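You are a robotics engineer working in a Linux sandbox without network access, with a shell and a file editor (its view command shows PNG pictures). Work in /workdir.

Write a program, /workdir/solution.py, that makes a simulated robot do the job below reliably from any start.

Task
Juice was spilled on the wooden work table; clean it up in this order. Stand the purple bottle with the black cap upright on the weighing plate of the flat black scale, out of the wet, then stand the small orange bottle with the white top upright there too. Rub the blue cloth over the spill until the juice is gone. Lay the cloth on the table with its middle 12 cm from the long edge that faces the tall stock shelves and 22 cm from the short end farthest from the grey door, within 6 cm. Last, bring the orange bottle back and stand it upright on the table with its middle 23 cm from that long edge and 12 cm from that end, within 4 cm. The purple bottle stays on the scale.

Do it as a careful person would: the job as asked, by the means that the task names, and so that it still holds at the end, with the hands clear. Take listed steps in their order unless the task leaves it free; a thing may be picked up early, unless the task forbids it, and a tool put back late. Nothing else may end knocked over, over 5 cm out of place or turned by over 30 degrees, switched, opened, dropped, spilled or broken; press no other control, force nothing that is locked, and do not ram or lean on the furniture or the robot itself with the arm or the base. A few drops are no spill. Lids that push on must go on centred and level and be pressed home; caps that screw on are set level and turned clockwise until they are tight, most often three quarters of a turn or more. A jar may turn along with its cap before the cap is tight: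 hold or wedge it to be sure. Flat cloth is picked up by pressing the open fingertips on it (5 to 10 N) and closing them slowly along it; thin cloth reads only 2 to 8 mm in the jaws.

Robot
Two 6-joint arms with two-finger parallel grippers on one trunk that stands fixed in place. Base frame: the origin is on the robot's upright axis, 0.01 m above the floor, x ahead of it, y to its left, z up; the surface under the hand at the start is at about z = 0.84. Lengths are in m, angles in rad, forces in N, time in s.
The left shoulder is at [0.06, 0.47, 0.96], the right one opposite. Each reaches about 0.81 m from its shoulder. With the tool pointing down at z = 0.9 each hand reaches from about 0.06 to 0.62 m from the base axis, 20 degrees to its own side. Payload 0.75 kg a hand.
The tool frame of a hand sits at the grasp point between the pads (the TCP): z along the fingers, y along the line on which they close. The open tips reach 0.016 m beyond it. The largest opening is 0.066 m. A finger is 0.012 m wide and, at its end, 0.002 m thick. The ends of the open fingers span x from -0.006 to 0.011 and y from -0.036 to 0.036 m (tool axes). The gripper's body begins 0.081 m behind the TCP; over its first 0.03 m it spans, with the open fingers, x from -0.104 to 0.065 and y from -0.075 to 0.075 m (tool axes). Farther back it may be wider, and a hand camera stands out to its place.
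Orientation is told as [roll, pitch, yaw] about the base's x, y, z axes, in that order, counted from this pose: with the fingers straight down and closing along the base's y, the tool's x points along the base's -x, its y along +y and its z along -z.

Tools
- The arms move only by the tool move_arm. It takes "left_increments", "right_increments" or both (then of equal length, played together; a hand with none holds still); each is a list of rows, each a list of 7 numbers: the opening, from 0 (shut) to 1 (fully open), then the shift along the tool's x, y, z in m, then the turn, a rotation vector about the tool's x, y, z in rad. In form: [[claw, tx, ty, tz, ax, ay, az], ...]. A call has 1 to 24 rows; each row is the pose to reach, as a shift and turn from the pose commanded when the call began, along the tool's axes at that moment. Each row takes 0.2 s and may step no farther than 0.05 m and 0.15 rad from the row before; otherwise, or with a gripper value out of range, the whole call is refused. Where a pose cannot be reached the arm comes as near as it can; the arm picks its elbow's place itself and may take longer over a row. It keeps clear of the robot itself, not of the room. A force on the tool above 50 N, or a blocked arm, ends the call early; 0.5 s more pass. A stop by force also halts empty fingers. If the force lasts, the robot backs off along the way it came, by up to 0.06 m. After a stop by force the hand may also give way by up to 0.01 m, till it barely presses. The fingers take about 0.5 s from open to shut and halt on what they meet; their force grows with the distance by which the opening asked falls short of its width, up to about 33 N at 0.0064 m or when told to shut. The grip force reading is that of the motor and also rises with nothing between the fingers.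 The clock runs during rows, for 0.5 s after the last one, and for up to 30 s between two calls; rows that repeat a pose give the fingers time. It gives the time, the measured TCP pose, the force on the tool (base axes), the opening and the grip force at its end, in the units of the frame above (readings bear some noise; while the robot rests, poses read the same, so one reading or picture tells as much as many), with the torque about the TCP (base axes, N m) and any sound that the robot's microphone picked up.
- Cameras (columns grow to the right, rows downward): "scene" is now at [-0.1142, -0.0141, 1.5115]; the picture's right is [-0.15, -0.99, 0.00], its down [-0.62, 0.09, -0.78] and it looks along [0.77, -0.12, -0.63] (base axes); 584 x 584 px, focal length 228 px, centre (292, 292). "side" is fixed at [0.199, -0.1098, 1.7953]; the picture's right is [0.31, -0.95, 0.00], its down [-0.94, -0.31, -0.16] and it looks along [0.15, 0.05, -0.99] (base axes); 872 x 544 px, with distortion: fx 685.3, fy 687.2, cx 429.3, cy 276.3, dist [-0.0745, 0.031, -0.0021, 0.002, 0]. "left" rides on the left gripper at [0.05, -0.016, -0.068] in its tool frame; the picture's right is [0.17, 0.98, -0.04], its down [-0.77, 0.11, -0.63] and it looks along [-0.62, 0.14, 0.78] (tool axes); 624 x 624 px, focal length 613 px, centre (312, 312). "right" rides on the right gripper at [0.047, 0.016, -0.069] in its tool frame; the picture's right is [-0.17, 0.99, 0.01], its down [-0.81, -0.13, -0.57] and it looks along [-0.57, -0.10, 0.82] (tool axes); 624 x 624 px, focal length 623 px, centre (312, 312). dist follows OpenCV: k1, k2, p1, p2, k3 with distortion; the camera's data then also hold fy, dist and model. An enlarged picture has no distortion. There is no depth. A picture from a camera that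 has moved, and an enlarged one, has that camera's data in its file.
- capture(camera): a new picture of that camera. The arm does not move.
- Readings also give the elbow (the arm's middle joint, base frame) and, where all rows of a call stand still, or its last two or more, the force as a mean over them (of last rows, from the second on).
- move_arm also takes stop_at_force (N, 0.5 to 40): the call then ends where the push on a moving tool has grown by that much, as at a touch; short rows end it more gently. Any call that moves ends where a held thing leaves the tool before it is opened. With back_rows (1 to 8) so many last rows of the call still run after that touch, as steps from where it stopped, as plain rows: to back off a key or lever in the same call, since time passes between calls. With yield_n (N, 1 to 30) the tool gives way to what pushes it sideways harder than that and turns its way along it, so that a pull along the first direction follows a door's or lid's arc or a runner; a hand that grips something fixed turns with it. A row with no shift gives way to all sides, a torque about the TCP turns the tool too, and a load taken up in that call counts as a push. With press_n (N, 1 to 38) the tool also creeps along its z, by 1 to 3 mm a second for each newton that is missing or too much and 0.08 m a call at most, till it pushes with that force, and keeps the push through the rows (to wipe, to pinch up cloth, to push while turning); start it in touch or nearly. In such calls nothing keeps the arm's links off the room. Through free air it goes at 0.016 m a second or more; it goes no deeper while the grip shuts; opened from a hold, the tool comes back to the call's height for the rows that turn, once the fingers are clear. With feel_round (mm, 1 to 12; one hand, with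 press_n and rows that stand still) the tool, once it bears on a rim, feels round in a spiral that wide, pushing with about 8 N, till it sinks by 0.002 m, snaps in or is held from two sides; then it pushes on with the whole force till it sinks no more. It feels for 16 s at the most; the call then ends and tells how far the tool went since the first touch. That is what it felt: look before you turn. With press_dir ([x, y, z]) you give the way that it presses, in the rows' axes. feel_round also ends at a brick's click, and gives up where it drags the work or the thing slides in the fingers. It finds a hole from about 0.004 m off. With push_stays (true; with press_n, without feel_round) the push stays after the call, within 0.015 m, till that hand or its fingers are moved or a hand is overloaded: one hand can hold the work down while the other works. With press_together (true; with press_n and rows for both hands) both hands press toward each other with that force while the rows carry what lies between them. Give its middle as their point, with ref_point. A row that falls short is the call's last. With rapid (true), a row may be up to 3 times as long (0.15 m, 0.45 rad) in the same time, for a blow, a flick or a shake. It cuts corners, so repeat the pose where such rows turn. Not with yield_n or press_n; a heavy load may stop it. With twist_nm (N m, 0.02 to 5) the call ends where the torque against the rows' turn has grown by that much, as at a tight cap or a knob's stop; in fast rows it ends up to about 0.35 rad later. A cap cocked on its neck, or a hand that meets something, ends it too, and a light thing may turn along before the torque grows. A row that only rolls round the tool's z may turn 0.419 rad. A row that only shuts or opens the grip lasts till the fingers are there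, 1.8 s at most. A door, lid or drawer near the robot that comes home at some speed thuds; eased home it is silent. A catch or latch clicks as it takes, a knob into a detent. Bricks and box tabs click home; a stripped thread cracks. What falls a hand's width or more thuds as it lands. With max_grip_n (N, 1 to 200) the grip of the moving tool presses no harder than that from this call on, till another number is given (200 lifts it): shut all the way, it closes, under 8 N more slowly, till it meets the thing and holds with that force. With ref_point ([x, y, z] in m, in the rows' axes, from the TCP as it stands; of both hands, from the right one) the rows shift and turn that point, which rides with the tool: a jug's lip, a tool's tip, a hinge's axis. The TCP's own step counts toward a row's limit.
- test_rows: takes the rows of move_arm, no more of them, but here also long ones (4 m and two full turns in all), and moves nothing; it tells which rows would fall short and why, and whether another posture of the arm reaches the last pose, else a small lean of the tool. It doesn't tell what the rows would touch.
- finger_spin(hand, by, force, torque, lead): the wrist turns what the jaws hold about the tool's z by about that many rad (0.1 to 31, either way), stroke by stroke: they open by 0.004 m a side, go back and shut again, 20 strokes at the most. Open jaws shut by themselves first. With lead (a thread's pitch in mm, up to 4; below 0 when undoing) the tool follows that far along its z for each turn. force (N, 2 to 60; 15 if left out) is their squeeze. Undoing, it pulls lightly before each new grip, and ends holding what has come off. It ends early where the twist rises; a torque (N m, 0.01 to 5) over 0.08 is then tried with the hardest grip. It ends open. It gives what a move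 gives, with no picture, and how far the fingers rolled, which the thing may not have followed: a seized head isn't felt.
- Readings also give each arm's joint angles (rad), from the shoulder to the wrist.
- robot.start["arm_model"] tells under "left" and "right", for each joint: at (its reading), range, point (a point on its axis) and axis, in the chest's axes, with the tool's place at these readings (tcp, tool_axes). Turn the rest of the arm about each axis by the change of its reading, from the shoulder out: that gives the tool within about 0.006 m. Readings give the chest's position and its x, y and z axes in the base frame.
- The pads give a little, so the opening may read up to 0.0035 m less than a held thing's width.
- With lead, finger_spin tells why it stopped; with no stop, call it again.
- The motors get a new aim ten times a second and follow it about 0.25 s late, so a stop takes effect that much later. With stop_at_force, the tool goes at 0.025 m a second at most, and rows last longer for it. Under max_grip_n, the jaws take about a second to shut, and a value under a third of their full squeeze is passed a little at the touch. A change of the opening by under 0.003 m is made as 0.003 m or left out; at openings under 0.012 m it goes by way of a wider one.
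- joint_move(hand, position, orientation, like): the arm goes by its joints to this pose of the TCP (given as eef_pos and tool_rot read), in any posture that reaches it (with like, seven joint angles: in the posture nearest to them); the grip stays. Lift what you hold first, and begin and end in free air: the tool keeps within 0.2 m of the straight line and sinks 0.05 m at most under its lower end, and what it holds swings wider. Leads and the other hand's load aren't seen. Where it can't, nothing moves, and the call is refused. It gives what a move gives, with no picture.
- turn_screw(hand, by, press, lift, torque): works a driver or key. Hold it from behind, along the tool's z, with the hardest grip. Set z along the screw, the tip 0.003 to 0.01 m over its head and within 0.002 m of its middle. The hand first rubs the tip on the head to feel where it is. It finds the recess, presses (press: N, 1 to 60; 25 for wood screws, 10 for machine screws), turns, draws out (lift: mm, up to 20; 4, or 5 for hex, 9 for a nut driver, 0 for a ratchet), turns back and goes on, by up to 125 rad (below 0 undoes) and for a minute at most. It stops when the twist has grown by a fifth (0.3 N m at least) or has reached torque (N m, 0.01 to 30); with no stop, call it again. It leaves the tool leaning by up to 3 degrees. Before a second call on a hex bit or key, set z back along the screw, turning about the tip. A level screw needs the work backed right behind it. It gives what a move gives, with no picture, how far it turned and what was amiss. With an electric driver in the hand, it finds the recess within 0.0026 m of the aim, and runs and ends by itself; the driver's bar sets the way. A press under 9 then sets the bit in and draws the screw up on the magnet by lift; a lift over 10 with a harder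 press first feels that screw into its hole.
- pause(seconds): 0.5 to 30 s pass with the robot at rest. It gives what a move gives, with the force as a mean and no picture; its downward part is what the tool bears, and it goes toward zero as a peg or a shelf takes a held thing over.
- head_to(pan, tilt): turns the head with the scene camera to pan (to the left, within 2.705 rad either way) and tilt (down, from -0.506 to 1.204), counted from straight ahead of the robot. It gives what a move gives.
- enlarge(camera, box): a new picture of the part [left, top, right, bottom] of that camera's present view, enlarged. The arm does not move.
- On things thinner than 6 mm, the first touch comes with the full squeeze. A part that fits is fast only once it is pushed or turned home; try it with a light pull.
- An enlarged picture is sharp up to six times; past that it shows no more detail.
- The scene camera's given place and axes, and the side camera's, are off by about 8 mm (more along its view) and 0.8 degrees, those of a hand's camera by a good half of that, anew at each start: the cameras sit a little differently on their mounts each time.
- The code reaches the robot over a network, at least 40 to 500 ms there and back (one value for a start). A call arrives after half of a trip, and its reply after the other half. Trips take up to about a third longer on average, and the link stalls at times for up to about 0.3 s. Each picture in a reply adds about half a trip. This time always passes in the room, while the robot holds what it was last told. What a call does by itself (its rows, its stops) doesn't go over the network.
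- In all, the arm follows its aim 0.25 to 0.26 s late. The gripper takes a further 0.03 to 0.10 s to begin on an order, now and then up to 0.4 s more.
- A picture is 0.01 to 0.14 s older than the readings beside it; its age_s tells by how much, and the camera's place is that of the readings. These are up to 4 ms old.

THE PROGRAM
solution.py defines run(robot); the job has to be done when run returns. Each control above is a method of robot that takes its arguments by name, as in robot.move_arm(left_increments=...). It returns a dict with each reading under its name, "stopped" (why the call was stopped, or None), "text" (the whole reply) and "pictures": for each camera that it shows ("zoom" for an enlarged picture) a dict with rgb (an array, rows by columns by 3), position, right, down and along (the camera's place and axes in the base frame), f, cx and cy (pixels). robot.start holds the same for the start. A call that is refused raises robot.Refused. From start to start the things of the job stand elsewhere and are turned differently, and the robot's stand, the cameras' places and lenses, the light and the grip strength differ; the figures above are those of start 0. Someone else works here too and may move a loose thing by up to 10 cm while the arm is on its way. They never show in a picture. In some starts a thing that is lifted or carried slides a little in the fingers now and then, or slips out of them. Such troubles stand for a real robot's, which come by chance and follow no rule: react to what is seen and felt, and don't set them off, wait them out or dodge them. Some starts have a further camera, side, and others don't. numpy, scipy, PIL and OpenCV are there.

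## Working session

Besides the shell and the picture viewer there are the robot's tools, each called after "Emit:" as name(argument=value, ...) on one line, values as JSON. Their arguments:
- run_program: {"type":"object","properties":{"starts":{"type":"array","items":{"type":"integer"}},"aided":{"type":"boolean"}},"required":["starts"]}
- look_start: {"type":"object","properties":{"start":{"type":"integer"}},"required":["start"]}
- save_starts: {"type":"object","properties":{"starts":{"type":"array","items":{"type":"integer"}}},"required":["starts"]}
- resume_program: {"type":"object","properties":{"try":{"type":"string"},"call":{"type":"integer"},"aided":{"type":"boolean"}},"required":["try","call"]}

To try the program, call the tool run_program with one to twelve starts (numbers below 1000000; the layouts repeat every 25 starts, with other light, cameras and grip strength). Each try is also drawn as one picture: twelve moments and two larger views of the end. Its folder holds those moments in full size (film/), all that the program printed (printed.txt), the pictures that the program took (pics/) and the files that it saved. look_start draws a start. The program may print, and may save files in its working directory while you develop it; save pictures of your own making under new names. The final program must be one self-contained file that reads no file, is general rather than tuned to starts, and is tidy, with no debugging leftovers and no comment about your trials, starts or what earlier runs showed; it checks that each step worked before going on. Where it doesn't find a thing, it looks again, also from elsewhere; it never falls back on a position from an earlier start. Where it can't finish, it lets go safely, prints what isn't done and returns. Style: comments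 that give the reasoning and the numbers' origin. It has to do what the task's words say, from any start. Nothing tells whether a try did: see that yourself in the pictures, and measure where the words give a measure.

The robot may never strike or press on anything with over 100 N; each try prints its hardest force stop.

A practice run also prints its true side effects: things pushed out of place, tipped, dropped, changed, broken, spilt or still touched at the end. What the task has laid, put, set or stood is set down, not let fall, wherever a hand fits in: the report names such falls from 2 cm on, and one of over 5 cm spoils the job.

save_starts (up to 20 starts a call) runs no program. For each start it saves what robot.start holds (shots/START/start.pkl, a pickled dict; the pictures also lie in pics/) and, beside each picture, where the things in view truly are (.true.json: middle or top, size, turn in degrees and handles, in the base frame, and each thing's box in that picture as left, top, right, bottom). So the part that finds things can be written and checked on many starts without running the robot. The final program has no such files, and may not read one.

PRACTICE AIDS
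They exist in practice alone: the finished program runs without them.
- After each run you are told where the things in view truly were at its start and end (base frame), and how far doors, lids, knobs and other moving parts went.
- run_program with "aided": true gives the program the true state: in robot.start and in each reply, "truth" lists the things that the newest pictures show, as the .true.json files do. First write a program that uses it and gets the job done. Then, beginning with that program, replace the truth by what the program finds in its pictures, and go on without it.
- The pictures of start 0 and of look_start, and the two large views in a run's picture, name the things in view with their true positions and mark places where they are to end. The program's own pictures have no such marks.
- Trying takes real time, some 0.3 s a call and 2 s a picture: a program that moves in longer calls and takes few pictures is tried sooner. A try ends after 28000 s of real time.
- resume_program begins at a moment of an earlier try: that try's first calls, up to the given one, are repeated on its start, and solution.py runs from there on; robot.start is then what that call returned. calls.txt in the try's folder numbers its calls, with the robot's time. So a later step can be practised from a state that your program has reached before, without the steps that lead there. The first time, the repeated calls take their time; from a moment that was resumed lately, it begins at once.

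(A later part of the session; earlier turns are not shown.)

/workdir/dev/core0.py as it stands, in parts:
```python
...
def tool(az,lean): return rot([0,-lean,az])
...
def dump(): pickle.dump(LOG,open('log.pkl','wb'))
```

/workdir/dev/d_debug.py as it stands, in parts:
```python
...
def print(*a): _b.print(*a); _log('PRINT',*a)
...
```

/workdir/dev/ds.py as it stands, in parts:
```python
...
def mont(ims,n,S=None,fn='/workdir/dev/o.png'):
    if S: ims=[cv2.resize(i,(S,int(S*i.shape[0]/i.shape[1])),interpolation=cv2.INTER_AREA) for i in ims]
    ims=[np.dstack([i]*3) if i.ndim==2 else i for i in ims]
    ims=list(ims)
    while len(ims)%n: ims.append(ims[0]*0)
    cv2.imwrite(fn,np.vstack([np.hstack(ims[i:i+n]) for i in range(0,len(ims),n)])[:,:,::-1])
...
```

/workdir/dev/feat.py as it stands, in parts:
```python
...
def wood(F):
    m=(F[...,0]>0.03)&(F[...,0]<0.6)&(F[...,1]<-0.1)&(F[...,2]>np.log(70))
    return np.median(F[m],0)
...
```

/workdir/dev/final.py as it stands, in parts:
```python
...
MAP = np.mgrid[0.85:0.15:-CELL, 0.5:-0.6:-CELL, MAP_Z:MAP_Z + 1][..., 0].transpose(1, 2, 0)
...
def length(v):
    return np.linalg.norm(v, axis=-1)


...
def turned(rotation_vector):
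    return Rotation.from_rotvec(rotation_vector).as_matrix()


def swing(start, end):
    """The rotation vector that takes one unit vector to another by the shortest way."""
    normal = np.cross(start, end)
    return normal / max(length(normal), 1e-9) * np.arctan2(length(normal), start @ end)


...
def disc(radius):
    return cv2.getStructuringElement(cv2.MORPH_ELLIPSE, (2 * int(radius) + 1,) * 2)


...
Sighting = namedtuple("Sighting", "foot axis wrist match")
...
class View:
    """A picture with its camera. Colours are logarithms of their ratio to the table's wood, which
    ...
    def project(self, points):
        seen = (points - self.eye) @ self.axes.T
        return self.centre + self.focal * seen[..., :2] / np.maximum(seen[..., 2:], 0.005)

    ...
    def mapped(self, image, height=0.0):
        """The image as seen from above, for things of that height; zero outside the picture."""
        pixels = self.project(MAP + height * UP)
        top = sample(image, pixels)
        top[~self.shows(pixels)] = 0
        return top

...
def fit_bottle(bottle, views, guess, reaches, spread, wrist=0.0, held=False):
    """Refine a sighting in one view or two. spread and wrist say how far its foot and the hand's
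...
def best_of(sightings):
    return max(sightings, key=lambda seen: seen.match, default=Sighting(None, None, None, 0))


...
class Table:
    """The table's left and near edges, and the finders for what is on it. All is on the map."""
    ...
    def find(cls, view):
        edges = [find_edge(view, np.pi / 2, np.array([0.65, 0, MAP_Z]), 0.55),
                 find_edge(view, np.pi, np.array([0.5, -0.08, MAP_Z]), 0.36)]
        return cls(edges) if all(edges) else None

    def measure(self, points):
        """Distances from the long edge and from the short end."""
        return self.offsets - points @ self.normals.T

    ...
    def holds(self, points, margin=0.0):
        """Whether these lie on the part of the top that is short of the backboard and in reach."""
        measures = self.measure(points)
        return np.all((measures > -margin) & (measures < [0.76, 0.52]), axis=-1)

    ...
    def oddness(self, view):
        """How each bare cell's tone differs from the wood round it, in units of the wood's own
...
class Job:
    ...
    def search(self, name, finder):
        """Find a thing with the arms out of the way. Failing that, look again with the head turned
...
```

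```bash
cd /workdir/dev && sed -n '331,$p' c_job.py; cat d_debug.py; cat build.sh; cat ed.py
```

```text
            seen = self.find_bottle(bottle)
            if set_down and upright(seen.axis) and good(seen.foot):
                return
            set_down = False
            with self.mending():
                if upright(seen.axis):
                    set_down = self.move_bottle(bottle, seen, goal)
                else:
                    self.raise_bottle(bottle, seen)
        raise Lost(f"the {bottle.colour} bottle could not be stood in its place")

    # -------------------------------------------------------------------------------------- cloth

    def spot_on_cloth(self, arm, cloth):
        """Where this arm sets its fingers on the cloth: near the middle, or as much nearer to its
        shoulder as reach demands, and well inside the hem."""
        depth = ndimage.distance_transform_edt(cloth) * CELL
        spots = MAP[depth >= min(0.035, 0.8 * depth.max())]
        stretch = length((spots - arm.shoulder) * FLAT)
        return spots[np.argmin(length(spots - MAP[cloth].mean(axis=0)) + 3 * np.maximum(stretch - 0.64, 0))]

    def land_on_cloth(self, arm, spot, axes, claw, force):
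        """Set the fingertips on the spot, after a look that the cloth is still there."""
        tcp = arm.from_map(spot) - TIP * axes[:, 2]
        if arm.parked:
            arm.travel(tcp + 0.045 * UP, axes, claw)
        else:
            arm.go(tcp + 0.04 * UP, axes)
        arm.go(tcp + 0.014 * UP, claw=claw, step=0.01)
        if claw >= 0.5 and self.look(arm.side).share("blue", arm.from_map(spot) + lathe([(0, 0.012)])) < 0.25:
            raise Setback("the cloth has been moved")
        return arm.touch_down(force)

    def slide_cloth(self, cloth, middle):
        """Press two fingertips on the cloth and slide it till its middle is here."""
        shift = middle - MAP[cloth].mean(axis=0)

        def lean(arm):
            spot = arm.from_map(self.spot_on_cloth(arm, cloth))
            return max(arm.lean_for(spot), arm.lean_for(spot + shift))

        arm = min(self.arms.values(), key=lean)
        if lean(arm) > 1:
            raise Setback("the cloth is out of reach")
        spot = self.spot_on_cloth(arm, cloth)
        self.land_on_cloth(arm, spot, tool_axes(arm.azimuth(spot), lean(arm)), 0.5, 4)
        arm.go(arm.aim + shift, step=0.008, press_n=3)
        arm.go(arm.aim + 0.05 * UP)

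    def pinch_cloth(self, arm, cloth):
        """Pinch up the cloth's middle. Both tips have to bear on it, but the hand may be rolled by
        0.1 against its reading. Rolled hard to one side, the open hand touches down higher than the
        nearly shut one, by the tips' travel times the true roll: both sides together give it."""
        spot = self.spot_on_cloth(arm, cloth)
        azimuth = arm.azimuth(spot)
        level = tool_axes(azimuth, arm.lean_for(arm.from_map(spot)))
        roll = 0
        for side in (1, -1):
            axes = turned(0.17 * side * heading(azimuth)) @ level
            wide, narrow = (self.land_on_cloth(arm, spot, axes, claw, 5) for claw in (1, 0.2))
            roll += arm.axes[2, 1] / 2 - side * (wide - narrow) / (0.8 * FULL_OPENING)
        axes = turned(np.clip(roll, -0.15, 0.15) * heading(azimuth)) @ level
        for _ in range(2):
            self.land_on_cloth(arm, spot, axes, 1, 8)
            try:
                arm.work_fingers(0, 21, press_n=8, max_grip_n=200)
            except Setback:  # a fold that springs from between the tips stops the call
                arm.work_fingers(0, 7, press_n=8)
            arm.go(arm.aim + 0.025 * UP, step=0.015)
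            if arm.width > PINCHED:
                return
        raise Setback("the fingers didn't catch the cloth")

    def draw_cloth(self, arm, spot):
        """Take the pinched cloth to the spot, so low that its skirt stays spread on the table."""
        spot = arm.from_map(spot)
        axes = tool_axes(arm.azimuth(spot), arm.lean_for(spot + 0.05 * heading(arm.azimuth(spot)) - 0.03 * UP))
        arm.glide(spot - TIP * axes[:, 2] + 0.015 * UP, axes)
        if arm.width < PINCHED:
            raise Setback("the cloth slipped out")

    def rub(self, arm, crosswise):
        """Rub to and fro over the whole spill, in strokes 15 mm apart: the width of the fingertips
        with the cloth under them. The tips stay 3 cm from the table's edges."""
        measures = self.table.measure(MAP[self.spill])
        low, high = np.maximum(measures.min(axis=0) - 0.005, 0.03), measures.max(axis=0) + 0.005
        count = int((high - low)[1 - crosswise] / 0.015) + 1
        corners = np.array([((k + end) % 2, (k + 0.5) / count) for k in range(count) for end in (0, 1)])
        middle = self.table.place((low + high) / 2)
        track = [middle, *map(self.table.place, low + (high - low) * corners[:, ::-1 if crosswise else 1]), middle]
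        shifts = np.concatenate([np.linspace(a, b, int(length(b - a) / 0.012) + 2)[1:]
                                 for a, b in zip(track, track[1:])]) - middle
        start = arm.aim * FLAT
        for first in range(0, len(shifts), 24):  # each call sets out from the height then reached
            arm.play([(start + shift + arm.aim * UP, arm.aim_axes, 0) for shift in shifts[first:first + 24]], press_n=4)
            if arm.width < PINCHED:
                raise Setback("the cloth slipped out")

    def film(self):
        """How the wood where the spill was differs from that round it, in patches 2 cm across."""
        view = self.close_up(MAP[self.spill].mean(axis=0), 0.15)
        kernel = disc(0.01 / CELL)
        odd = cv2.filter2D(self.table.oddness(view), -1, kernel / kernel.sum())
        return odd[cv2.dilate(self.spill.astype(np.uint8), kernel) > 0]

    def wipe(self):
        """Rub the spill till it is gone, and leave the cloth about at its place. The cloth soaks up
        the puddle at once, but a faint film takes about two passes."""
        middle, place = MAP[self.spill].mean(axis=0), self.table.place(CLOTH_PLACE)
        arm = min(self.arms.values(), key=lambda arm: length(middle - arm.shoulder) + length(place - arm.shoulder))
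        # Beside the spill on the arm's side, neither the hand nor its shadow is in the head's way.
        side, end = self.table.measure(middle)
        aside = self.table.place([max(side - np.sign(arm.shoulder[1]) * 0.18, 0.07), max(end, 0.1)])
        before = None
        for _ in range(ATTEMPTS):
            with self.mending():
                if arm.claw > 0:
                    cloth = self.find_cloth()
                    centre = MAP[cloth].mean(axis=0)
                    if arm.lean_for(arm.from_map(centre)) > 0.5:  # too flat a hand to pinch with
                        self.slide_cloth(cloth, (centre + 2 * middle) / 3)
                        continue
                    self.pinch_cloth(arm, cloth)
                self.draw_cloth(arm, middle)
                arm.touch_down(4)
                for crosswise in (0, 1, 0):
                    self.rub(arm, crosswise)
                self.draw_cloth(arm, aside)
                film = self.film()
                # Clean wood stays under 4 units. A mark that more rubbing doesn't change is grain.
                if length(film).max() < 4 or (before is not None and length(film - before).max() < 1.5):
                    break
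                before = film
        else:
            raise Lost("the juice could not be wiped up")
        with self.mending():
            self.draw_cloth(arm, place)
            arm.touch_down(4)
            arm.work_fingers(0.9, 10, press_n=3)  # opening against the table smooths the fold out
            arm.go(arm.aim + 0.05 * UP, step=0.015)

    def lay_cloth(self):
        """Shift the cloth till its middle is within 2.5 cm (of the 6 allowed) of its place, and no
        corner lies where the orange bottle is to stand."""
        place = self.table.place(CLOTH_PLACE)
        for attempt in range(ATTEMPTS):
            cloth = self.find_cloth()
            if (length(MAP[cloth].mean(axis=0) - place) < (0.025 if attempt < 2 else 0.04)
                    and length(MAP[cloth] - self.table.place(BOTTLE_PLACE)).min() > 0.03):
                return
            with self.mending():
                self.slide_cloth(cloth, place)
        raise Lost("the cloth could not be laid in its place")

    # -------------------------------------------------------------------------------------- steps

    @contextmanager
    def mending(self):
        """After a setback, free the hands; the caller then looks and tries again."""
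        try:
            yield
        except (Setback, self.robot.Refused) as setback:
            print(f"Trying again: {setback}")
            self.free_hands()

    def free_hands(self):
        for arm in self.arms.values():
            for _ in range(3):
                with suppress(Setback, self.robot.Refused):
                    arm.let_go()
                    arm.park()
                    break
            else:
                raise Lost(f"the {arm.side} arm is stuck")

    def weighed(self, foot):
        """Whether a bottle with this foot stands wholly on the weighing plate."""
        return np.all(abs((foot - self.table.on_plate()) @ self.table.scale_axes.T) < PLATE_HALF - 0.02)

    def survey(self):
        self.free_hands()
        self.turn_head(0.0)
        self.table = self.search("table's corner", Table.find)
        self.search("scale", self.table.find_scale)
        self.note_spill(self.overview())
        self.find_bottle(ORANGE)

    # The bottles take opposite corners of the plate, 8 cm apart, the small one nearer to the hands.
    def clear_purple(self, set_down=False):
        self.stand(PURPLE, lambda: self.table.on_plate(0.03, -0.025), self.weighed, set_down)

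    def clear_orange(self):
        self.stand(ORANGE, lambda: self.table.on_plate(-0.036, 0.02), self.weighed)

    def clear_juice(self):
        """Wipe, and look the whole work area over again once the cloth is out of the way."""
        self.search("spill", self.note_spill)
        for _ in range(3):
            self.wipe()
            self.free_hands()
            self.spill = self.table.find_spill(self.overview())
            if self.spill is None:
                return
        raise Lost("juice is still to be seen")

    def return_orange(self, set_down=False):
        place = self.table.place(BOTTLE_PLACE)
        self.stand(ORANGE, place.copy, lambda foot: length(foot - place) < 0.02, set_down)

    def check_all(self):
        """Things may have been moved meanwhile: look at each again, and put right what isn't."""
        self.clear_purple(set_down=True)
        self.lay_cloth()
        self.return_orange(set_down=True)


def run(robot):
    job = Job(robot)
    steps = [("finding the things", job.survey),
             ("the purple bottle onto the scale", job.clear_purple),
             ("the orange bottle onto the scale", job.clear_orange),
             ("wiping up the juice", job.clear_juice),
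             ("the cloth to its place", job.lay_cloth),
             ("the orange bottle back onto the table", job.return_orange),
             ("the last check", job.check_all)]
    for number, (_, step) in enumerate(steps):
        try:
            step()
        except (Lost, Setback, robot.Refused) as reason:
            with suppress(Lost):
                job.free_hands()
            print(f"Stopped: {reason}. Not done: {', '.join(name for name, _ in steps[number:])}.")
            return
    print("The job is done.")


# ---- development harness: logs only, the job never reads what it records
import pickle as _pk, sys as _sys, builtins as _b, traceback as _tb
np.set_printoptions(precision=3, suppress=True, linewidth=200)
_LOG=[]; _OUT=open('out.txt','w',buffering=1); _S={'t':0,'truth':{}}
def _log(*a): _b.print(f"{_S['t']:6.1f}",*a,file=_OUT)
def print(*a): _b.print(*a); _log('PRINT',*a)
def _who():
    f=_sys._getframe(2); n=[]
    while f and len(n)<3:
        c=f.f_code.co_name
        if c[0] not in '_<' and c not in('play','go','look','look_at'): n.append(c)
        f=f.f_back
    return '<'.join(n)
def _tr():
    o=''
    for k,n in (('talc bottle','P'),('guest shampoo bottle','O')):
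        t=_S['truth'].get(k)
        if t: o+=f" {n}[{t['centre'][0]:.3f} {t['centre'][1]:.3f} {t['foot_top_z'][0]:.3f}]/{t['tilt']}"
    t=_S['truth'].get('blue cleaning cloth')
    if t: o+=f" C[{t['centre'][0]:.3f} {t['centre'][1]:.3f}]/{t.get('lies_open')}"
    return o
class _Spy:
    def __init__(s,r): s._r=r; s.start=r.start; s.Refused=r.Refused
    def __getattr__(s,n):
        def _call(**k):
            who=_who(); r=getattr(s._r,n)(**k); _S['t']=r.get('t',_S['t']); _S['truth'].update({t['name']:t for t in r.get('truth',[])})
            if n in('capture','enlarge'):
                p=list(r['pictures'].values())[0]; a=_S['job'].arms.get(k['camera'])
                _LOG.append(dict(tag=who,cam=k['camera'],pic=p,t=_S['t'],truth=dict(_S['truth']),p=a and a.tcp,R=a and a.axes,w=a and a.width,err=a and a.camera_error)); _log('.pic',len(_LOG)-1,k['camera'],who)
            elif n=='move_arm':
                h='left' if 'left_increments' in k else 'right'
                _log('.mv',h[0],who,len(k[h+'_increments']),np.array(r[h+'_eef_pos']),'w',r[h+'_width'],_tr(),'STOP '+r['stopped'] if r['stopped'] else '',[l for l in r['text'].split('\n') if 'short' in l or 'sound' in l or 'heard' in l] or '')
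            return r
        return _call
def _wrap(owner,name,show):
    f=owner[name] if isinstance(owner,dict) else getattr(owner,name)
    def _w(*a,**k):
        r=f(*a,**k); m=show(r,*a)
        if m: _log(name,m)
        return r
    if isinstance(owner,dict): owner[name]=_w
    else: setattr(owner,name,_w)
def _ss(s): return f"foot{s.foot} axis{s.axis.round(2)} wrist{s.wrist.round(2)} m={s.match:.2f}"
_wrap(globals(),'fit_bottle',lambda r,b,v,*a: _sys._getframe(2).f_code.co_name in('home_in','close_on') and f"{v[-1].camera} {_ss(r)}")
_wrap(Table,'postures',lambda r,*a: f"upright {r[0].match:.2f} lying {r[1].match:.2f}")
_wrap(Table,'sight_bottle',lambda r,t,b,v,*a: _sys._getframe(2).f_code.co_name=='posture' and f"{v.camera} {_ss(r)}")
_wrap(Job,'find_bottle',lambda r,j,b: f"{b.colour} {_ss(r)} meas{j.table.measure(r.foot)} plate{(r.foot-j.table.on_plate())@j.table.scale_axes.T}{_tr()}")
_wrap(Job,'check_hold',lambda r,j,a,b,h: f"{_ss(r)} kept={r is h} base{a.tcp+a.axes@r.foot}{_tr()}")
_wrap(Job,'calibrate',lambda r,j,a: f"{a.camera_error}")
_wrap(Job,'relay_spot',lambda r,j: f"{r} {j.table.measure(r)}")
_wrap(Job,'film',lambda r,j: f"{length(r).max():.1f}{_tr()}")
_wrap(Job,'find_cloth',lambda r,j: f"{j.table.measure(MAP[r].mean(0))} area {r.sum()*0.04:.0f}{_tr()}")
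_wrap(Job,'land_on_cloth',lambda r,j,a,s,ax,c,f: f"z={r:.4f} exp={a.from_map(s)[2]:.4f} roll={ax[2,1]:.3f}/{a.axes[2,1]:.3f} lean={np.arccos(-ax[2,2]):.2f} claw={c}")
_wrap(Job,'pinch_cloth',lambda r,j,a,c: f"w={a.width}{_tr()}")
_wrap(View,'share',lambda r,v,c,p: c=='blue' and f"{r:.2f}")
_wrap(Job,'__init__',lambda r,j,rb: _S.update(job=j))
_run=run
def run(robot):
    _S['truth'].update({t['name']:t for t in robot.start.get('truth',[])})
    try: _run(_Spy(robot))
    except Exception: print(_tb.format_exc())
    finally: _pk.dump(_LOG,open('log.pkl','wb'))
cd /workdir/dev; cat a_vision.py b_arm.py c_job.py > final.py
cat final.py "$@" > ../solution.py; python3 -m pyflakes final.py 2>/dev/null; python3 -c "import final"
def sub(fn,old,new):
    fn='/workdir/dev/'+fn
    s=open(fn).read(); assert s.count(old)==1,(fn,old,s.count(old)); open(fn,'w').write(s.replace(old,new))
def span(fn,a,b,new):
    fn='/workdir/dev/'+fn
    s=open(fn).read(); i=s.index(a); j=s.index(b,i+1) if b else len(s); open(fn,'w').write(s[:i]+new+s[j:])
```

```bash
cd /workdir/dev && ls; cat ds.py; echo ------; cat t_sp.py; echo ------; cat t_sp2.py; echo ------; cat t_h.py; echo -----; cat rep.sh; echo ----; cat mont.py; echo ---; cat endv.py; ls /workdir; ls /workdir/runs 2>/dev/null | tr '\n' ' '; nproc
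```

```text
a_vision.py
aided1.py
aided2.py
aided3.py
b_arm.py
build.sh
c_job.py
core0.py
cstat.py
d_debug.py
d_probe.py
d_tip.py
ds.py
ed.py
endv.py
feat.py
final.py
kin.py
m_scene1.png
m_side1.png
m_side2.png
mont.py
o.png
out.sh
rep.sh
resid.py
summ.py
t_bot.py
t_c.py
t_fing.py
t_h.py
t_s.py
t_scene.py
t_sp.py
t_sp2.py
t_v.py
tips.py
v0.py
import pickle,glob,numpy as np,cv2
def runs(pat='00[89]'):
    for d in sorted(glob.glob(f'/workdir/runs/{pat}_*')):
        try: yield d.split('/')[-1],pickle.load(open(d+'/log.pkl','rb'))
        except FileNotFoundError: pass
def mont(ims,n,S=None,fn='/workdir/dev/o.png'):
    if S: ims=[cv2.resize(i,(S,int(S*i.shape[0]/i.shape[1])),interpolation=cv2.INTER_AREA) for i in ims]
    ims=[np.dstack([i]*3) if i.ndim==2 else i for i in ims]
    ims=list(ims)
    while len(ims)%n: ims.append(ims[0]*0)
    cv2.imwrite(fn,np.vstack([np.hstack(ims[i:i+n]) for i in range(0,len(ims),n)])[:,:,::-1])
def lab(im,t):
    im=np.ascontiguousarray(im); cv2.putText(im,t,(4,14),0,0.5,(255,255,0),1); return im
------
import sys,ds,numpy as np,cv2
import final as F
from multiprocessing import Pool
import glob,pickle
def one(d):
    L=pickle.load(open(d+'/log.pkl','rb')); tb=None; wood=None; out=[]; m0=None
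    for i,e in enumerate(L):
        if e['cam']!='scene' or not e['tag'].startswith('overview') or 'carry' in e['tag'] or 'relay' in e['tag']: continue
        v=F.View('scene',e['pic'],wood); wood=v.wood
        if tb is None: tb=F.Table.find(v)
        k=F.disc(12); pk=F.length(cv2.filter2D(tb.oddness(v),-1,k/k.sum())).max()
        m=tb.find_spill(v)
        if m is not None: m0=m if m0 is None else m0|m
        out.append(f"{pk:.0f}"+(f"({m.sum()*0.04:.0f})" if m is not None else ''))
    me=tb.measure(F.MAP[m0])
    return f"{d[14:]} {' '.join(out)} U={m0.sum()*0.04:.0f} {me.min(0).round(3)} {me.max(0).round(3)}"
for r in Pool(4).map(one,sorted(glob.glob(f'/workdir/runs/{sys.argv[1]}_*'))): print(r)
------
import sys,ds,numpy as np,cv2,pickle
import final as F
ims=[]
for d,k in [('010_start3',-4),('016_start30',-5),('011_start8',0),('016_start32',3),('016_start34',3)]:
    L=pickle.load(open(f'/workdir/runs/{d}/log.pkl','rb'))
    E=[e for e in L if e['cam']=='scene' and e['tag'].startswith('overview') and 'carry' not in e['tag']]
    tb=F.Table.find(F.View('scene',E[0]['pic'],None)); v=F.View('scene',E[k]['pic'],None)
    o=tb.oddness(v); m=tb.find_spill(v); im=v.mapped(E[k]['pic']['rgb'])
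    if m is not None: cv2.drawContours(im,cv2.findContours(m.astype(np.uint8),0,1)[0],-1,(0,255,0),1)
    sl=np.s_[20:320,40:500]
    ims+= [np.vstack([ds.lab(im[sl].copy(),d),np.clip(128+o[sl]*10,0,255).astype(np.uint8)])]
ds.mont(ims,5,340)
------
import re,glob,sys,numpy as np
for d in sorted(glob.glob(f'/workdir/runs/{sys.argv[1]}_*')):
    out=[];cur=None
    for l in open(d+'/out.txt'):
        if 'find_bottle' in l and 'foot' in l: cur='P' if 'purple' in l else 'O'; out.append('|') if out and out[-1]!='|' else 0
        if ' check_hold foot' in l:
            g=lambda n: np.array(re.search(n+r'\[([^]]*)\]',l).group(1).split(),float)
            tilt=re.search(' '+cur+r'\[[^]]*\]/(\d+)',l).group(1)
            e=(g('base')-g(' '+cur))*1000
            out.append(f"{np.linalg.norm(g('foot'))*1000:.0f}/{-g('axis')[0]*100:.0f}/{e[2]:.0f}"+('K' if 'kept=True' in l else '')+(f't{tilt}' if int(tilt)>4 else ''))
    print(d[18:],' '.join(out))
-----
for d in /workdir/runs/$1_*; do echo "== $(basename $d)"; grep -E "${2:-PRINT|STOP|film |pinch_cloth w|short|sound}" $d/out.txt | grep -v '\.pic' | sed -e 's/ P\[.*C\[/ C[/' | cut -c1-${3:-170}; done
----
import sys,pickle,cv2,numpy as np,re
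run=sys.argv[1]; pat=sys.argv[2] if len(sys.argv)>2 else '.'; S=int(sys.argv[3]) if len(sys.argv)>3 else 390; n=int(sys.argv[4]) if len(sys.argv)>4 else 4
ims=[]
for r in run.split(','):
  import glob
  for d in sorted(glob.glob(f'runs/{r}_*')):
    for i,e in enumerate(pickle.load(open(d+'/log.pkl','rb'))):
        if not re.search(pat,e['cam']+':'+e['tag']): continue
        im=cv2.resize(e['pic']['rgb'][:,:,::-1],(S,S),interpolation=cv2.INTER_AREA); cv2.putText(im,f"{d[5:]} {i} {e['tag']}",(4,14),0,0.45,(0,255,255),1); ims.append(im)
while len(ims)%n: ims.append(ims[0]*0)
cv2.imwrite('dev/o.png',np.vstack([np.hstack(ims[i:i+n]) for i in range(0,len(ims),n)]))
---
import sys,ds,numpy as np,cv2
import final as F
ims=[]
for name,L in ds.runs(sys.argv[1]):
    E=[e for e in L if e['cam']=='scene' and e['tag'].startswith('overview')]
    v=F.View('scene',E[-1]['pic'],None)
    im=v.mapped(E[-1]['pic']['rgb'])[90:320,50:450]
    ims.append(ds.lab(im.copy(),name))
ds.mont(ims,int(sys.argv[2]) if len(sys.argv)>2 else 3,440)
__pycache__
dev
pics
runs
shots
solution.py
start0
002_start0 003_start0 004_start0 005_start3 006_start3 007_start3 008_start0 008_start1 008_start2 008_start5 009_start28 009_start31 009_start37 009_start39 009_start4 009_start7 009_start8 009_start9 010_start0 010_start3 011_start0 011_start10 011_start11 011_start4 011_start6 011_start8 012_start0 012_start3 012_start8 013_start0 014_start0 014_start3 014_start8 015_start11 015_start3 015_start4 016_start12 016_start13 016_start14 016_start26 016_start27 016_start30 016_start32 016_start34 016_start39 016_start50 2
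```

```bash
cd /workdir/dev && cat > t_sp3.py <<'EOF'
import sys,ds,numpy as np,cv2
import final as F
from multiprocessing import Pool
import glob,pickle
np.set_printoptions(precision=2,suppress=True,linewidth=200)
def one(d):
    L=pickle.load(open(d+'/log.pkl','rb')); tb=None; wood=None; out=[]
    E=[e for e in L if e['cam']=='scene' and e['tag'].startswith('overview') and 'carry' not in e['tag'] and 'relay' not in e['tag']]
    tb=F.Table.find(F.View('scene',E[0]['pic'],None))
    pre=[e for e in E if 'search<clear_juice' in e['tag']]
    post=[e for e in E if e['tag'].startswith('overview<clear_juice')]
    for e in pre[:1]+post[:1]+E[-1:]:
        v=F.View('scene',e['pic'],None)
        k=F.disc(12); m=cv2.filter2D(tb.oddness(v),-1,k/k.sum())
        p=np.unravel_index(F.length(m).argmax(),m.shape[:2])
        t=cv2.filter2D(v.mapped(v.tone),-1,k/k.sum())
        out.append(f"{m[p].round(0)} tone{t[p]} @{tb.measure(F.MAP[p])}")
    return f"{d[18:]} "+' | '.join(out)
for r in Pool(2).map(one,sorted(glob.glob(f'/workdir/runs/{sys.argv[1]}_*'))): print(r)
EOF
python3 t_sp3.py '01[016]'
```

```text
start0 [13. 14. 34.] tone[ 0.3  -0.08 -0.1 ] @[0.27 0.12]
start3 [ 1.  1. -4.] tone[ 0.04 -0.03 -0.11] @[0.52 0.47]
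start0 [ 0.  2. -1.] tone[-0.03  0.1   0.06] @[0.26 0.06]
start10 [ 1.  0. -3.] tone[ 0.03 -0.04 -0.09] @[0.46 0.47]
start11 [ 0.  1. -3.] tone[ 0.01 -0.01 -0.05] @[0.58 0.44]
start4 [-0.  2. -1.] tone[-0.03  0.15  0.06] @[0.27 0.07]
start6 [ 2.  1. -4.] tone[ 0.05  0.02 -0.12] @[0.51 0.39]
start8 [ 1.  0. -3.] tone[ 0.02  0.03 -0.13] @[0.48 0.42]
start12 [  1. -24. -18.] tone[ 0.01 -0.34 -0.08] @[0.29 0.13] | [ 1. -0. -2.] tone[-0.    0.02 -0.06] @[0.45 0.43] | [ 1.  0. -2.] tone[-0.    0.02 -0.05] @[0.44 0.45]
start13 [ 3. -9. 19.] tone[ 0.1  -0.19  0.1 ] @[0.28 0.12] | [ 1.  1. -3.] tone[ 0.01  0.06 -0.1 ] @[0.51 0.39] | [ 1.  1. -3.] tone[ 0.01  0.06 -0.1 ] @[0.51 0.39]
start14 [  1. -22.  -6.] tone[-0.01 -0.31  0.04] @[0.28 0.12] | [ 2. -2.  0.] tone[ 0.05 -0.11  0.02] @[0.05 0.44] | [ 1.  0. -2.] tone[-0.03  0.05 -0.05] @[0.44 0.48]
start26 [  4. -30.   6.] tone[ 0.11 -0.48 -0.02] @[0.29 0.12] | [ 1.  1. -3.] tone[ 0.01  0.02 -0.06] @[0.44 0.46] | [ 1.  1. -4.] tone[ 0.01  0.04 -0.07] @[0.44 0.46]
start27 [  6. -31.  15.] tone[ 0.14 -0.57  0.01] @[0.28 0.12] | [-0.  2. -0.] tone[-0.02  0.11  0.05] @[0.27 0.07] | [ 0.  2. -0.] tone[-0.01  0.1   0.04] @[0.27 0.07]
start30 [ 4. -8. 21.] tone[ 0.12 -0.16  0.07] @[0.28 0.12] | [ 1.  1. -4.] tone[ 0.05  0.   -0.14] @[0.53 0.47] | [ 1.  1. -4.] tone[ 0.05  0.   -0.14] @[0.53 0.47]
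start32 [  2. -11.  10.] tone[ 0.05 -0.12  0.1 ] @[0.28 0.12] | [ 2.  0. -2.] tone[ 0.05  0.   -0.07] @[0.23 0.16] | [ 2. -2.  1.] tone[ 0.05 -0.08  0.01] @[0.05 0.44]
start34 [  4. -13.  13.] tone[ 0.12 -0.22  0.02] @[0.28 0.12] | [ 2.  1. -1.] tone[ 0.09 -0.03 -0.09] @[0.23 0.16] | [ 1.  0. -2.] tone[ 0.13 -0.09 -0.18] @[0.73 0.08]
start39 [  0. -30.  15.] tone[-0.01 -0.42  0.21] @[0.28 0.12] | [ 1. -0. -3.] tone[ 0.14 -0.18 -0.19] @[0.59 0.33] | [ 1. -0. -3.] tone[ 0.14 -0.18 -0.18] @[0.59 0.33]
start50 [  7. -12.  26.] tone[ 0.21 -0.28  0.05] @[0.29 0.12] | [ 3. -0. -1.] tone[ 0.13 -0.1  -0.13] @[0.72 0.36] | [ 3. -0. -1.] tone[ 0.12 -0.1  -0.13] @[0.72 0.36]
```

```bash
cd /workdir/dev && python3 t_h.py '01[16]'; python3 t_h.py '009'; cat t_s.py | head -40
```

```text
start0 59/9/1 59/10/1 59/10/1 59/10/1 | 33/32/2 33/32/1 34/32/0 33/32/0 | 30/31/0 30/31/0 32/32/0 | 30/48/-1 29/48/-1 29/47/-2 29/47/-2 |
start10 63/13/-2 63/13/-1 63/12/-1 | 29/31/0 30/31/0 30/31/-1 30/31/-2 | 30/31/5 30/31/4 30/31/5 30/31/5 | 28/33/5 28/32/4 28/32/4 28/32/4 28/32/5 |
start11 59/10/-3 60/10/-2 60/10/-1 89/8/-29 | 30/32/0 29/32/-1 30/32/-2 29/32/-3 | 31/31/-3 31/31/-1 30/31/2 | 28/42/2 28/41/-1 28/42/-2 28/42/-4 |
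start4 67/6/0 67/6/1 67/6/2 67/6/2 67/6/2 | 30/31/1 30/31/1 30/32/0 30/31/0 | 29/28/3 29/28/2 29/28/1 29/28/1 | 28/27/1 28/27/0 27/26/1 27/26/2 27/26/3 |
start6 57/8/2 57/8/2 57/8/1 | 31/31/2 31/31/1 31/31/1 31/30/1 | 36/5/-4 38/4/-6 39/4/-7 | 26/33/1 27/36/0 27/36/1 26/35/3 |
start8 58/8/-1 59/11/-2 60/13/-4 62/17/-3 63/20/-3 | 53/31/-1 52/29/2 51/28/2 51/28/3 | 28/25/5 28/24/5 30/30/2 | 28/37/1 27/32/3 27/31/4 29/37/3 |
start12 57/10/2 59/13/0 57/9/2 | 29/32/1 29/32/1 29/32/1 | 28/26/5 30/30/2 30/30/1 30/30/1 | 25/44/0 26/45/0 26/45/1 26/44/2 26/44/3 |
start13 56/9/0K 60/6/-3 61/6/-4 | 29/31/2 31/31/2 30/31/3 30/30/3 | 31/31/-1 31/30/0 31/31/0 30/31/1 | 29/36/1 29/36/-1 30/35/-1 29/35/-2 |
start14 88/8/-28 87/7/-27 87/4/-27 86/3/-25 | 28/31/3 28/31/2 28/31/2 28/30/2 | 30/31/0 40/28/-10 40/28/-10 | 38/29/-9 37/28/-11 37/24/-9 42/13/-14 | 29/31/3 29/31/3 |
start26 58/10/-1 59/12/-1 60/14/-3 59/13/-2 | 29/31/-1 30/31/-1 31/32/-2 30/31/-1 | 30/31/-1 30/31/-3 29/30/-2 | 31/43/-4 31/43/-4 31/43/-3 31/41/-1 |
start27 62/4/-2 63/3/-3 63/5/-3 | 29/59/1 29/58/-2 28/57/-4 28/57/-5 28/57/-7 | 25/37/-5 25/37/-3 25/36/-1 25/38/3t6 |
start30 58/10/2 58/9/2 58/9/2 | 30/53/2 30/54/2 31/58/2 31/57/2 30/54/2 | 28/30/2 28/31/1 28/30/2 28/30/1 28/30/1 |
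start32 57/10/0 57/10/1 58/11/0 57/10/1 | 30/57/0 33/60/-1 31/60/1 30/58/1 31/60/2 31/61/2 | 28/35/2 30/35/2 29/35/1 30/35/1 29/35/0 |
start34 59/13/-2 59/12/-1 60/15/-3 | 30/34/0 29/36/0 29/34/-1 30/36/-1 | 29/28/2 30/24/4 32/31/1 | 28/42/0 29/43/0 27/43/0 27/42/1 |
start39 58/10/0 60/12/-1 61/14/-1 59/12/-1 | 28/30/2 29/31/0 29/31/1 28/30/1 | 31/32/0 32/31/0 31/31/0 | 30/31/1 31/31/0 31/31/-1 30/31/-1 |
start50 57/9/2 60/12/-1 61/13/-3 59/10/0 | 28/31/2 29/32/1 29/31/1 29/31/0 | 26/22/6 26/21/5 33/15/-2 | 30/53/0 31/53/-1 30/53/-2 31/53/-1 30/52/-2 |
start28 
start31 
start37 
start39 
start4 
start7 
start8 
start9 
import sys,ds,numpy as np,cv2
import final as F
np.set_printoptions(precision=3,suppress=True)
rng=np.random.default_rng(0)
for name,L in ds.runs(sys.argv[1]):
    tb=None; wood=None; out=[]
    for i,e in enumerate(L):
        if e['cam']!='scene' or not e['tag'].startswith('overview'): continue
        if tb is not None and 'carry' not in e['tag']: continue
        v=F.View('scene',e['pic'],wood); wood=v.wood
        if tb is None: tb=F.Table.find(v); tb.find_scale(v); s0=tb.scale.copy(); a0=tb.scale_axes.copy(); continue
        tb.scale,tb.scale_axes=s0,a0
        sh=lambda: np.mean(F.length(v.mapped(v.tone))[tb.off_scale(F.MAP) < -0.005] < 0.3)
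        w=sh(); r=[]
        for k in range(4):
            tb.scale,tb.scale_axes=s0+0.04*F.heading(k*np.pi/2),a0
            tb.follow_scale(v); r.append('%.0f'%(1000*F.length(tb.scale-s0)))
        out.append(f"{w:.3f}({','.join(r)})")
    print(name,' '.join(out))
```

```bash
cd /workdir/dev && grep -n -A14 'close_on' ../runs/016_start14/out.txt | sed -n 1,32p | cut -c1-230
cat > mk_h.py <<'EOF'
import re,glob,sys,pickle,numpy as np
import final as F
S=[]
for d in sorted(glob.glob(f'/workdir/runs/{sys.argv[1]}_*')):
    L=pickle.load(open(d+'/log.pkl','rb')); wood={}
    cur=None; seq=None
    for l in open(d+'/out.txt'):
        g=lambda n: np.array(re.search(n+r'\[([^]]*)\]',l).group(1).split(),float)
        if 'find_bottle' in l and 'foot' in l: cur='P' if 'purple' in l else 'O'
        if ' fit_bottle ' in l: last=F.Sighting(g('foot'),g('axis')/np.linalg.norm(g('axis')),g('wrist'),float(re.search('m=([\d.]+)',l).group(1)))
        m=re.search(r'\.pic (\d+) (left|right) (\S+)',l)
        if m:
            e=L[int(m.group(1))]
            v=F.View(e['cam'],e['pic'],wood.get(e['cam'])); wood[e['cam']]=v.wood; e['wood']=v.wood
            if m.group(3).startswith('close_on'): R=e['R']; ec=e
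            if m.group(3).startswith('check_hold'): seq['pics'].append(e)
        if '.mv' in l and re.search(r'\.mv . close_on',l):
            tcp=g(r'\d+ '); 
            if float(re.search(r' w ([\d.]+)',l).group(1))<0.06:
                seq=dict(name=d[18:],b=cur,hold=tuple(last._replace(foot=(last.foot-tcp)@R,axis=last.axis@R)),pics=[],pre=ec); S.append(seq)
pickle.dump(S,open('/tmp/holds.pkl','wb')); print(len(S))
EOF
python3 mk_h.py '01[16]'
```

```text
32:  23.6 .mv r close_on<move_bottle<stand 4 [ 0.329 -0.091  0.926] w 0.066  P[0.328 -0.087 0.845]/0 O[0.322 0.270 0.845]/0 C[0.545 -0.044]/1.0  
33:  24.7 .mv r close_on<move_bottle<stand 3 [ 0.33  -0.089  0.907] w 0.066  P[0.328 -0.087 0.845]/0 O[0.322 0.270 0.845]/0 C[0.545 -0.044]/1.0  
34:  24.7 .pic 13 right close_on<move_bottle<stand
35-  24.7 fit_bottle right foot[ 0.329 -0.089  0.845] axis[-0.    0.01  1.  ] wrist[ 0.01 -0.    0.  ] m=0.70
36:  26.4 .mv r close_on<move_bottle<stand 1 [ 0.329 -0.089  0.905] w 0.0447  P[0.329 -0.087 0.845]/0 O[0.322 0.270 0.845]/0 C[0.545 -0.044]/1.0  
37-  27.8 .mv r carry<move_bottle<stand 4 [ 0.326 -0.092  0.925] w 0.0446  P[0.326 -0.091 0.865]/3 O[0.322 0.270 0.845]/0 C[0.545 -0.044]/1.0  
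38-  27.8 .pic 14 right check_hold<carry<move_bottle
39-  27.8 check_hold foot[ 0.007 -0.001  0.088] axis[-0.08  0.03 -1.  ] wrist[ 0.01 -0.    0.  ] m=0.51 kept=False base[ 0.325 -0.096  0.837] P[0.326 -0.091 0.865]/3 O[0.322 0.270 0.845]/0 C[0.545 -0.044]/1.0
40-  27.8 .pic 15 scene overview<carry<move_bottle
41-  29.6 .mv r glide<carry<move_bottle 4 [ 0.328 -0.09   0.976] w 0.0446  P[0.328 -0.089 0.916]/3 O[0.322 0.270 0.845]/0 C[0.545 -0.044]/1.0  
42-  31.4 .mv r glide<carry<move_bottle 6 [ 0.359 -0.155  0.98 ] w 0.0446  P[0.359 -0.154 0.919]/2 O[0.322 0.270 0.845]/0 C[0.545 -0.044]/1.0  
43-  31.4 .pic 16 right check_hold<carry<move_bottle
44-  31.4 check_hold foot[ 0.007 -0.001  0.087] axis[-0.07  0.03 -1.  ] wrist[ 0.01 -0.    0.  ] m=0.52 kept=False base[ 0.359 -0.157  0.892] P[0.359 -0.154 0.919]/2 O[0.322 0.270 0.845]/0 C[0.545 -0.044]/1.0
45-  31.4 .pic 17 scene overview<carry<move_bottle
46-  33.5 .mv r glide<carry<move_bottle 6 [ 0.391 -0.223  0.982] w 0.0446  P[0.391 -0.223 0.922]/2 O[0.322 0.270 0.845]/0 C[0.545 -0.044]/1.0  
47-  33.5 .pic 18 right check_hold<carry<move_bottle
48-  33.5 check_hold foot[ 0.004 -0.003  0.087] axis[-0.04  0.05 -1.  ] wrist[ 0.01 -0.    0.  ] m=0.48 kept=False base[ 0.394 -0.226  0.895] P[0.392 -0.223 0.922]/2 O[0.322 0.270 0.845]/0 C[0.545 -0.044]/1.0
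49-  33.5 .pic 19 scene overview<carry<move_bottle
50-  35.8 .mv r glide<carry<move_bottle 6 [ 0.418 -0.293  0.982] w 0.0446  P[0.418 -0.293 0.921]/2 O[0.322 0.270 0.845]/0 C[0.545 -0.044]/1.0  
--
90:  67.0 .mv l close_on<move_bottle<stand 3 [0.311 0.281 0.894] w 0.066  P[0.417 -0.293 0.863]/0 O[0.322 0.270 0.845]/0 C[0.545 -0.044]/1.0  
91:  68.4 .mv l close_on<move_bottle<stand 4 [0.318 0.276 0.877] w 0.066  P[0.417 -0.293 0.863]/0 O[0.322 0.270 0.845]/0 C[0.545 -0.044]/1.0  
92:  68.4 .pic 32 left close_on<move_bottle<stand
93-  68.4 fit_bottle left foot[0.321 0.271 0.847] axis[0.02 0.   1.  ] wrist[-0.03  0.01 -0.05] m=0.76
94:  69.3 .mv l trim<close_on<move_bottle 1 [0.321 0.272 0.877] w 0.066  P[0.417 -0.293 0.863]/0 O[0.322 0.270 0.845]/0 C[0.545 -0.044]/1.0  
95:  71.2 .mv l close_on<move_bottle<stand 1 [0.322 0.271 0.876] w 0.0319  P[0.417 -0.293 0.863]/0 O[0.322 0.270 0.845]/0 C[0.545 -0.044]/1.0  
96-  72.5 .mv l carry<move_bottle<stand 4 [0.32  0.272 0.909] w 0.0319  P[0.417 -0.293 0.863]/0 O[0.321 0.272 0.878]/2 C[0.545 -0.044]/1.0  
97-  72.5 .pic 33 left check_hold<carry<move_bottle
98-  72.5 check_hold foot[ 0.009 -0.     0.027] axis[-0.31  0.   -0.95] wrist[-0.03  0.01 -0.05] m=0.68 kept=False base[0.32  0.272 0.881] P[0.417 -0.293 0.863]/0 O[0.321 0.272 0.878]/2 C[0.545 -0.044]/1.0
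99-  75.0 .mv l glide<carry<move_bottle 8 [0.328 0.171 0.903] w 0.0319  P[0.417 -0.293 0.863]/0 O[0.329 0.170 0.872]/0 C[0.545 -0.044]/1.0  
100-  75.0 .pic 34 left check_hold<carry<move_bottle
101-  75.0 check_hold foot[ 0.009 -0.     0.027] axis[-0.31  0.   -0.95] wrist[-0.03  0.01 -0.05] m=0.67 kept=False base[0.328 0.17  0.874] P[0.417 -0.293 0.863]/0 O[0.329 0.170 0.872]/0 C[0.545 -0.044]/1.0
62/workdir/dev/mk_h.py:10: SyntaxWarning: invalid escape sequence '\d'
  if ' fit_bottle ' in l: last=F.Sighting(g('foot'),g('axis')/np.linalg.norm(g('axis')),g('wrist'),float(re.search('m=([\d.]+)',l).group(1)))
```

```bash
cd /workdir/dev && cat > hv.py <<'EOF'
import pickle,numpy as np,cv2,ds
import final as F
np.set_printoptions(precision=2,suppress=True,linewidth=200)
S=pickle.load(open('/tmp/holds.pkl','rb'))
B={'P':F.PURPLE,'O':F.ORANGE}
def view(e):
    v=F.View(e['cam'],e['pic'],e['wood']); v.tcp,v.tool=e['p'],e['R']
    if e['err'] is not None: v.eye=v.eye-e['R']@e['err']
    return v
def draw(im,v,b,s,c):
    fr=F.turned(F.swing(F.UP,s.axis))
    for solid in (b.body,b.cap):
        p=s.foot+solid@fr.T; p=v.tcp+(p-v.tcp)@F.turned(v.tool@s.wrist)
        cv2.polylines(im,[cv2.convexHull(v.project(p).astype(np.int32))],True,c,2)
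def world(e,h): return h._replace(foot=e['p']+e['R']@h.foot,axis=e['R']@h.axis)
if __name__=='__main__':
    ims=[]
    for name,k,j in [('start14',0,0),('start11',0,3),('start14',2,1),('start14',3,3),('start8',1,0),('start6',2,0),('start50',2,2),('start8',0,4)]:
        s=[s for s in S if s['name']==name][k]; e=s['pics'][j]; v=view(e); im=e['pic']['rgb'].copy(); b=B[s['b']]
        h=world(e,F.Sighting(*s['hold'])); draw(im,v,b,h,(0,255,0))
        fs=[F.fit_bottle(b,[v],h._replace(foot=h.foot-sl*F.UP),(50,25,12,5),spread=(0.004,0.004,0.008),held=True) for sl in np.arange(0,0.045,0.01)]
        print(name,k,j,[f"{(h.foot-f.foot)[2]*1000:.0f}:{f.match:.2f}" for f in fs])
        draw(im,v,b,F.best_of(fs),(255,0,0)); ims.append(ds.lab(cv2.resize(im,(400,400)),f"{name} {k} {j}"))
    ds.mont(ims,4)
EOF
python3 hv.py
```

```text
start14 0 0 ['1:0.47', '10:0.40', '20:0.46', '29:0.45', '41:0.45']
start11 0 3 ['2:0.51', '9:0.41', '17:0.46', '27:0.45', '36:0.43']
start14 2 1 ['-5:0.60', '7:0.63', '16:0.48', '22:0.51', '34:0.45']
start14 3 3 ['-1:0.67', '10:0.59', '15:0.51', '24:0.42', '31:0.43']
start8 1 0 ['1:0.29', '19:0.61', '21:0.68', '22:0.73', '36:0.46']
start6 2 0 ['-6:0.48', '6:0.48', '11:0.44', '35:0.42', '31:0.41']
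start50 2 2 ['-2:0.69', '9:0.55', '16:0.39', '24:0.37', '35:0.49']
start8 0 4 ['8:0.57', '13:0.45', '20:0.35', '30:0.44', '38:0.46']
```

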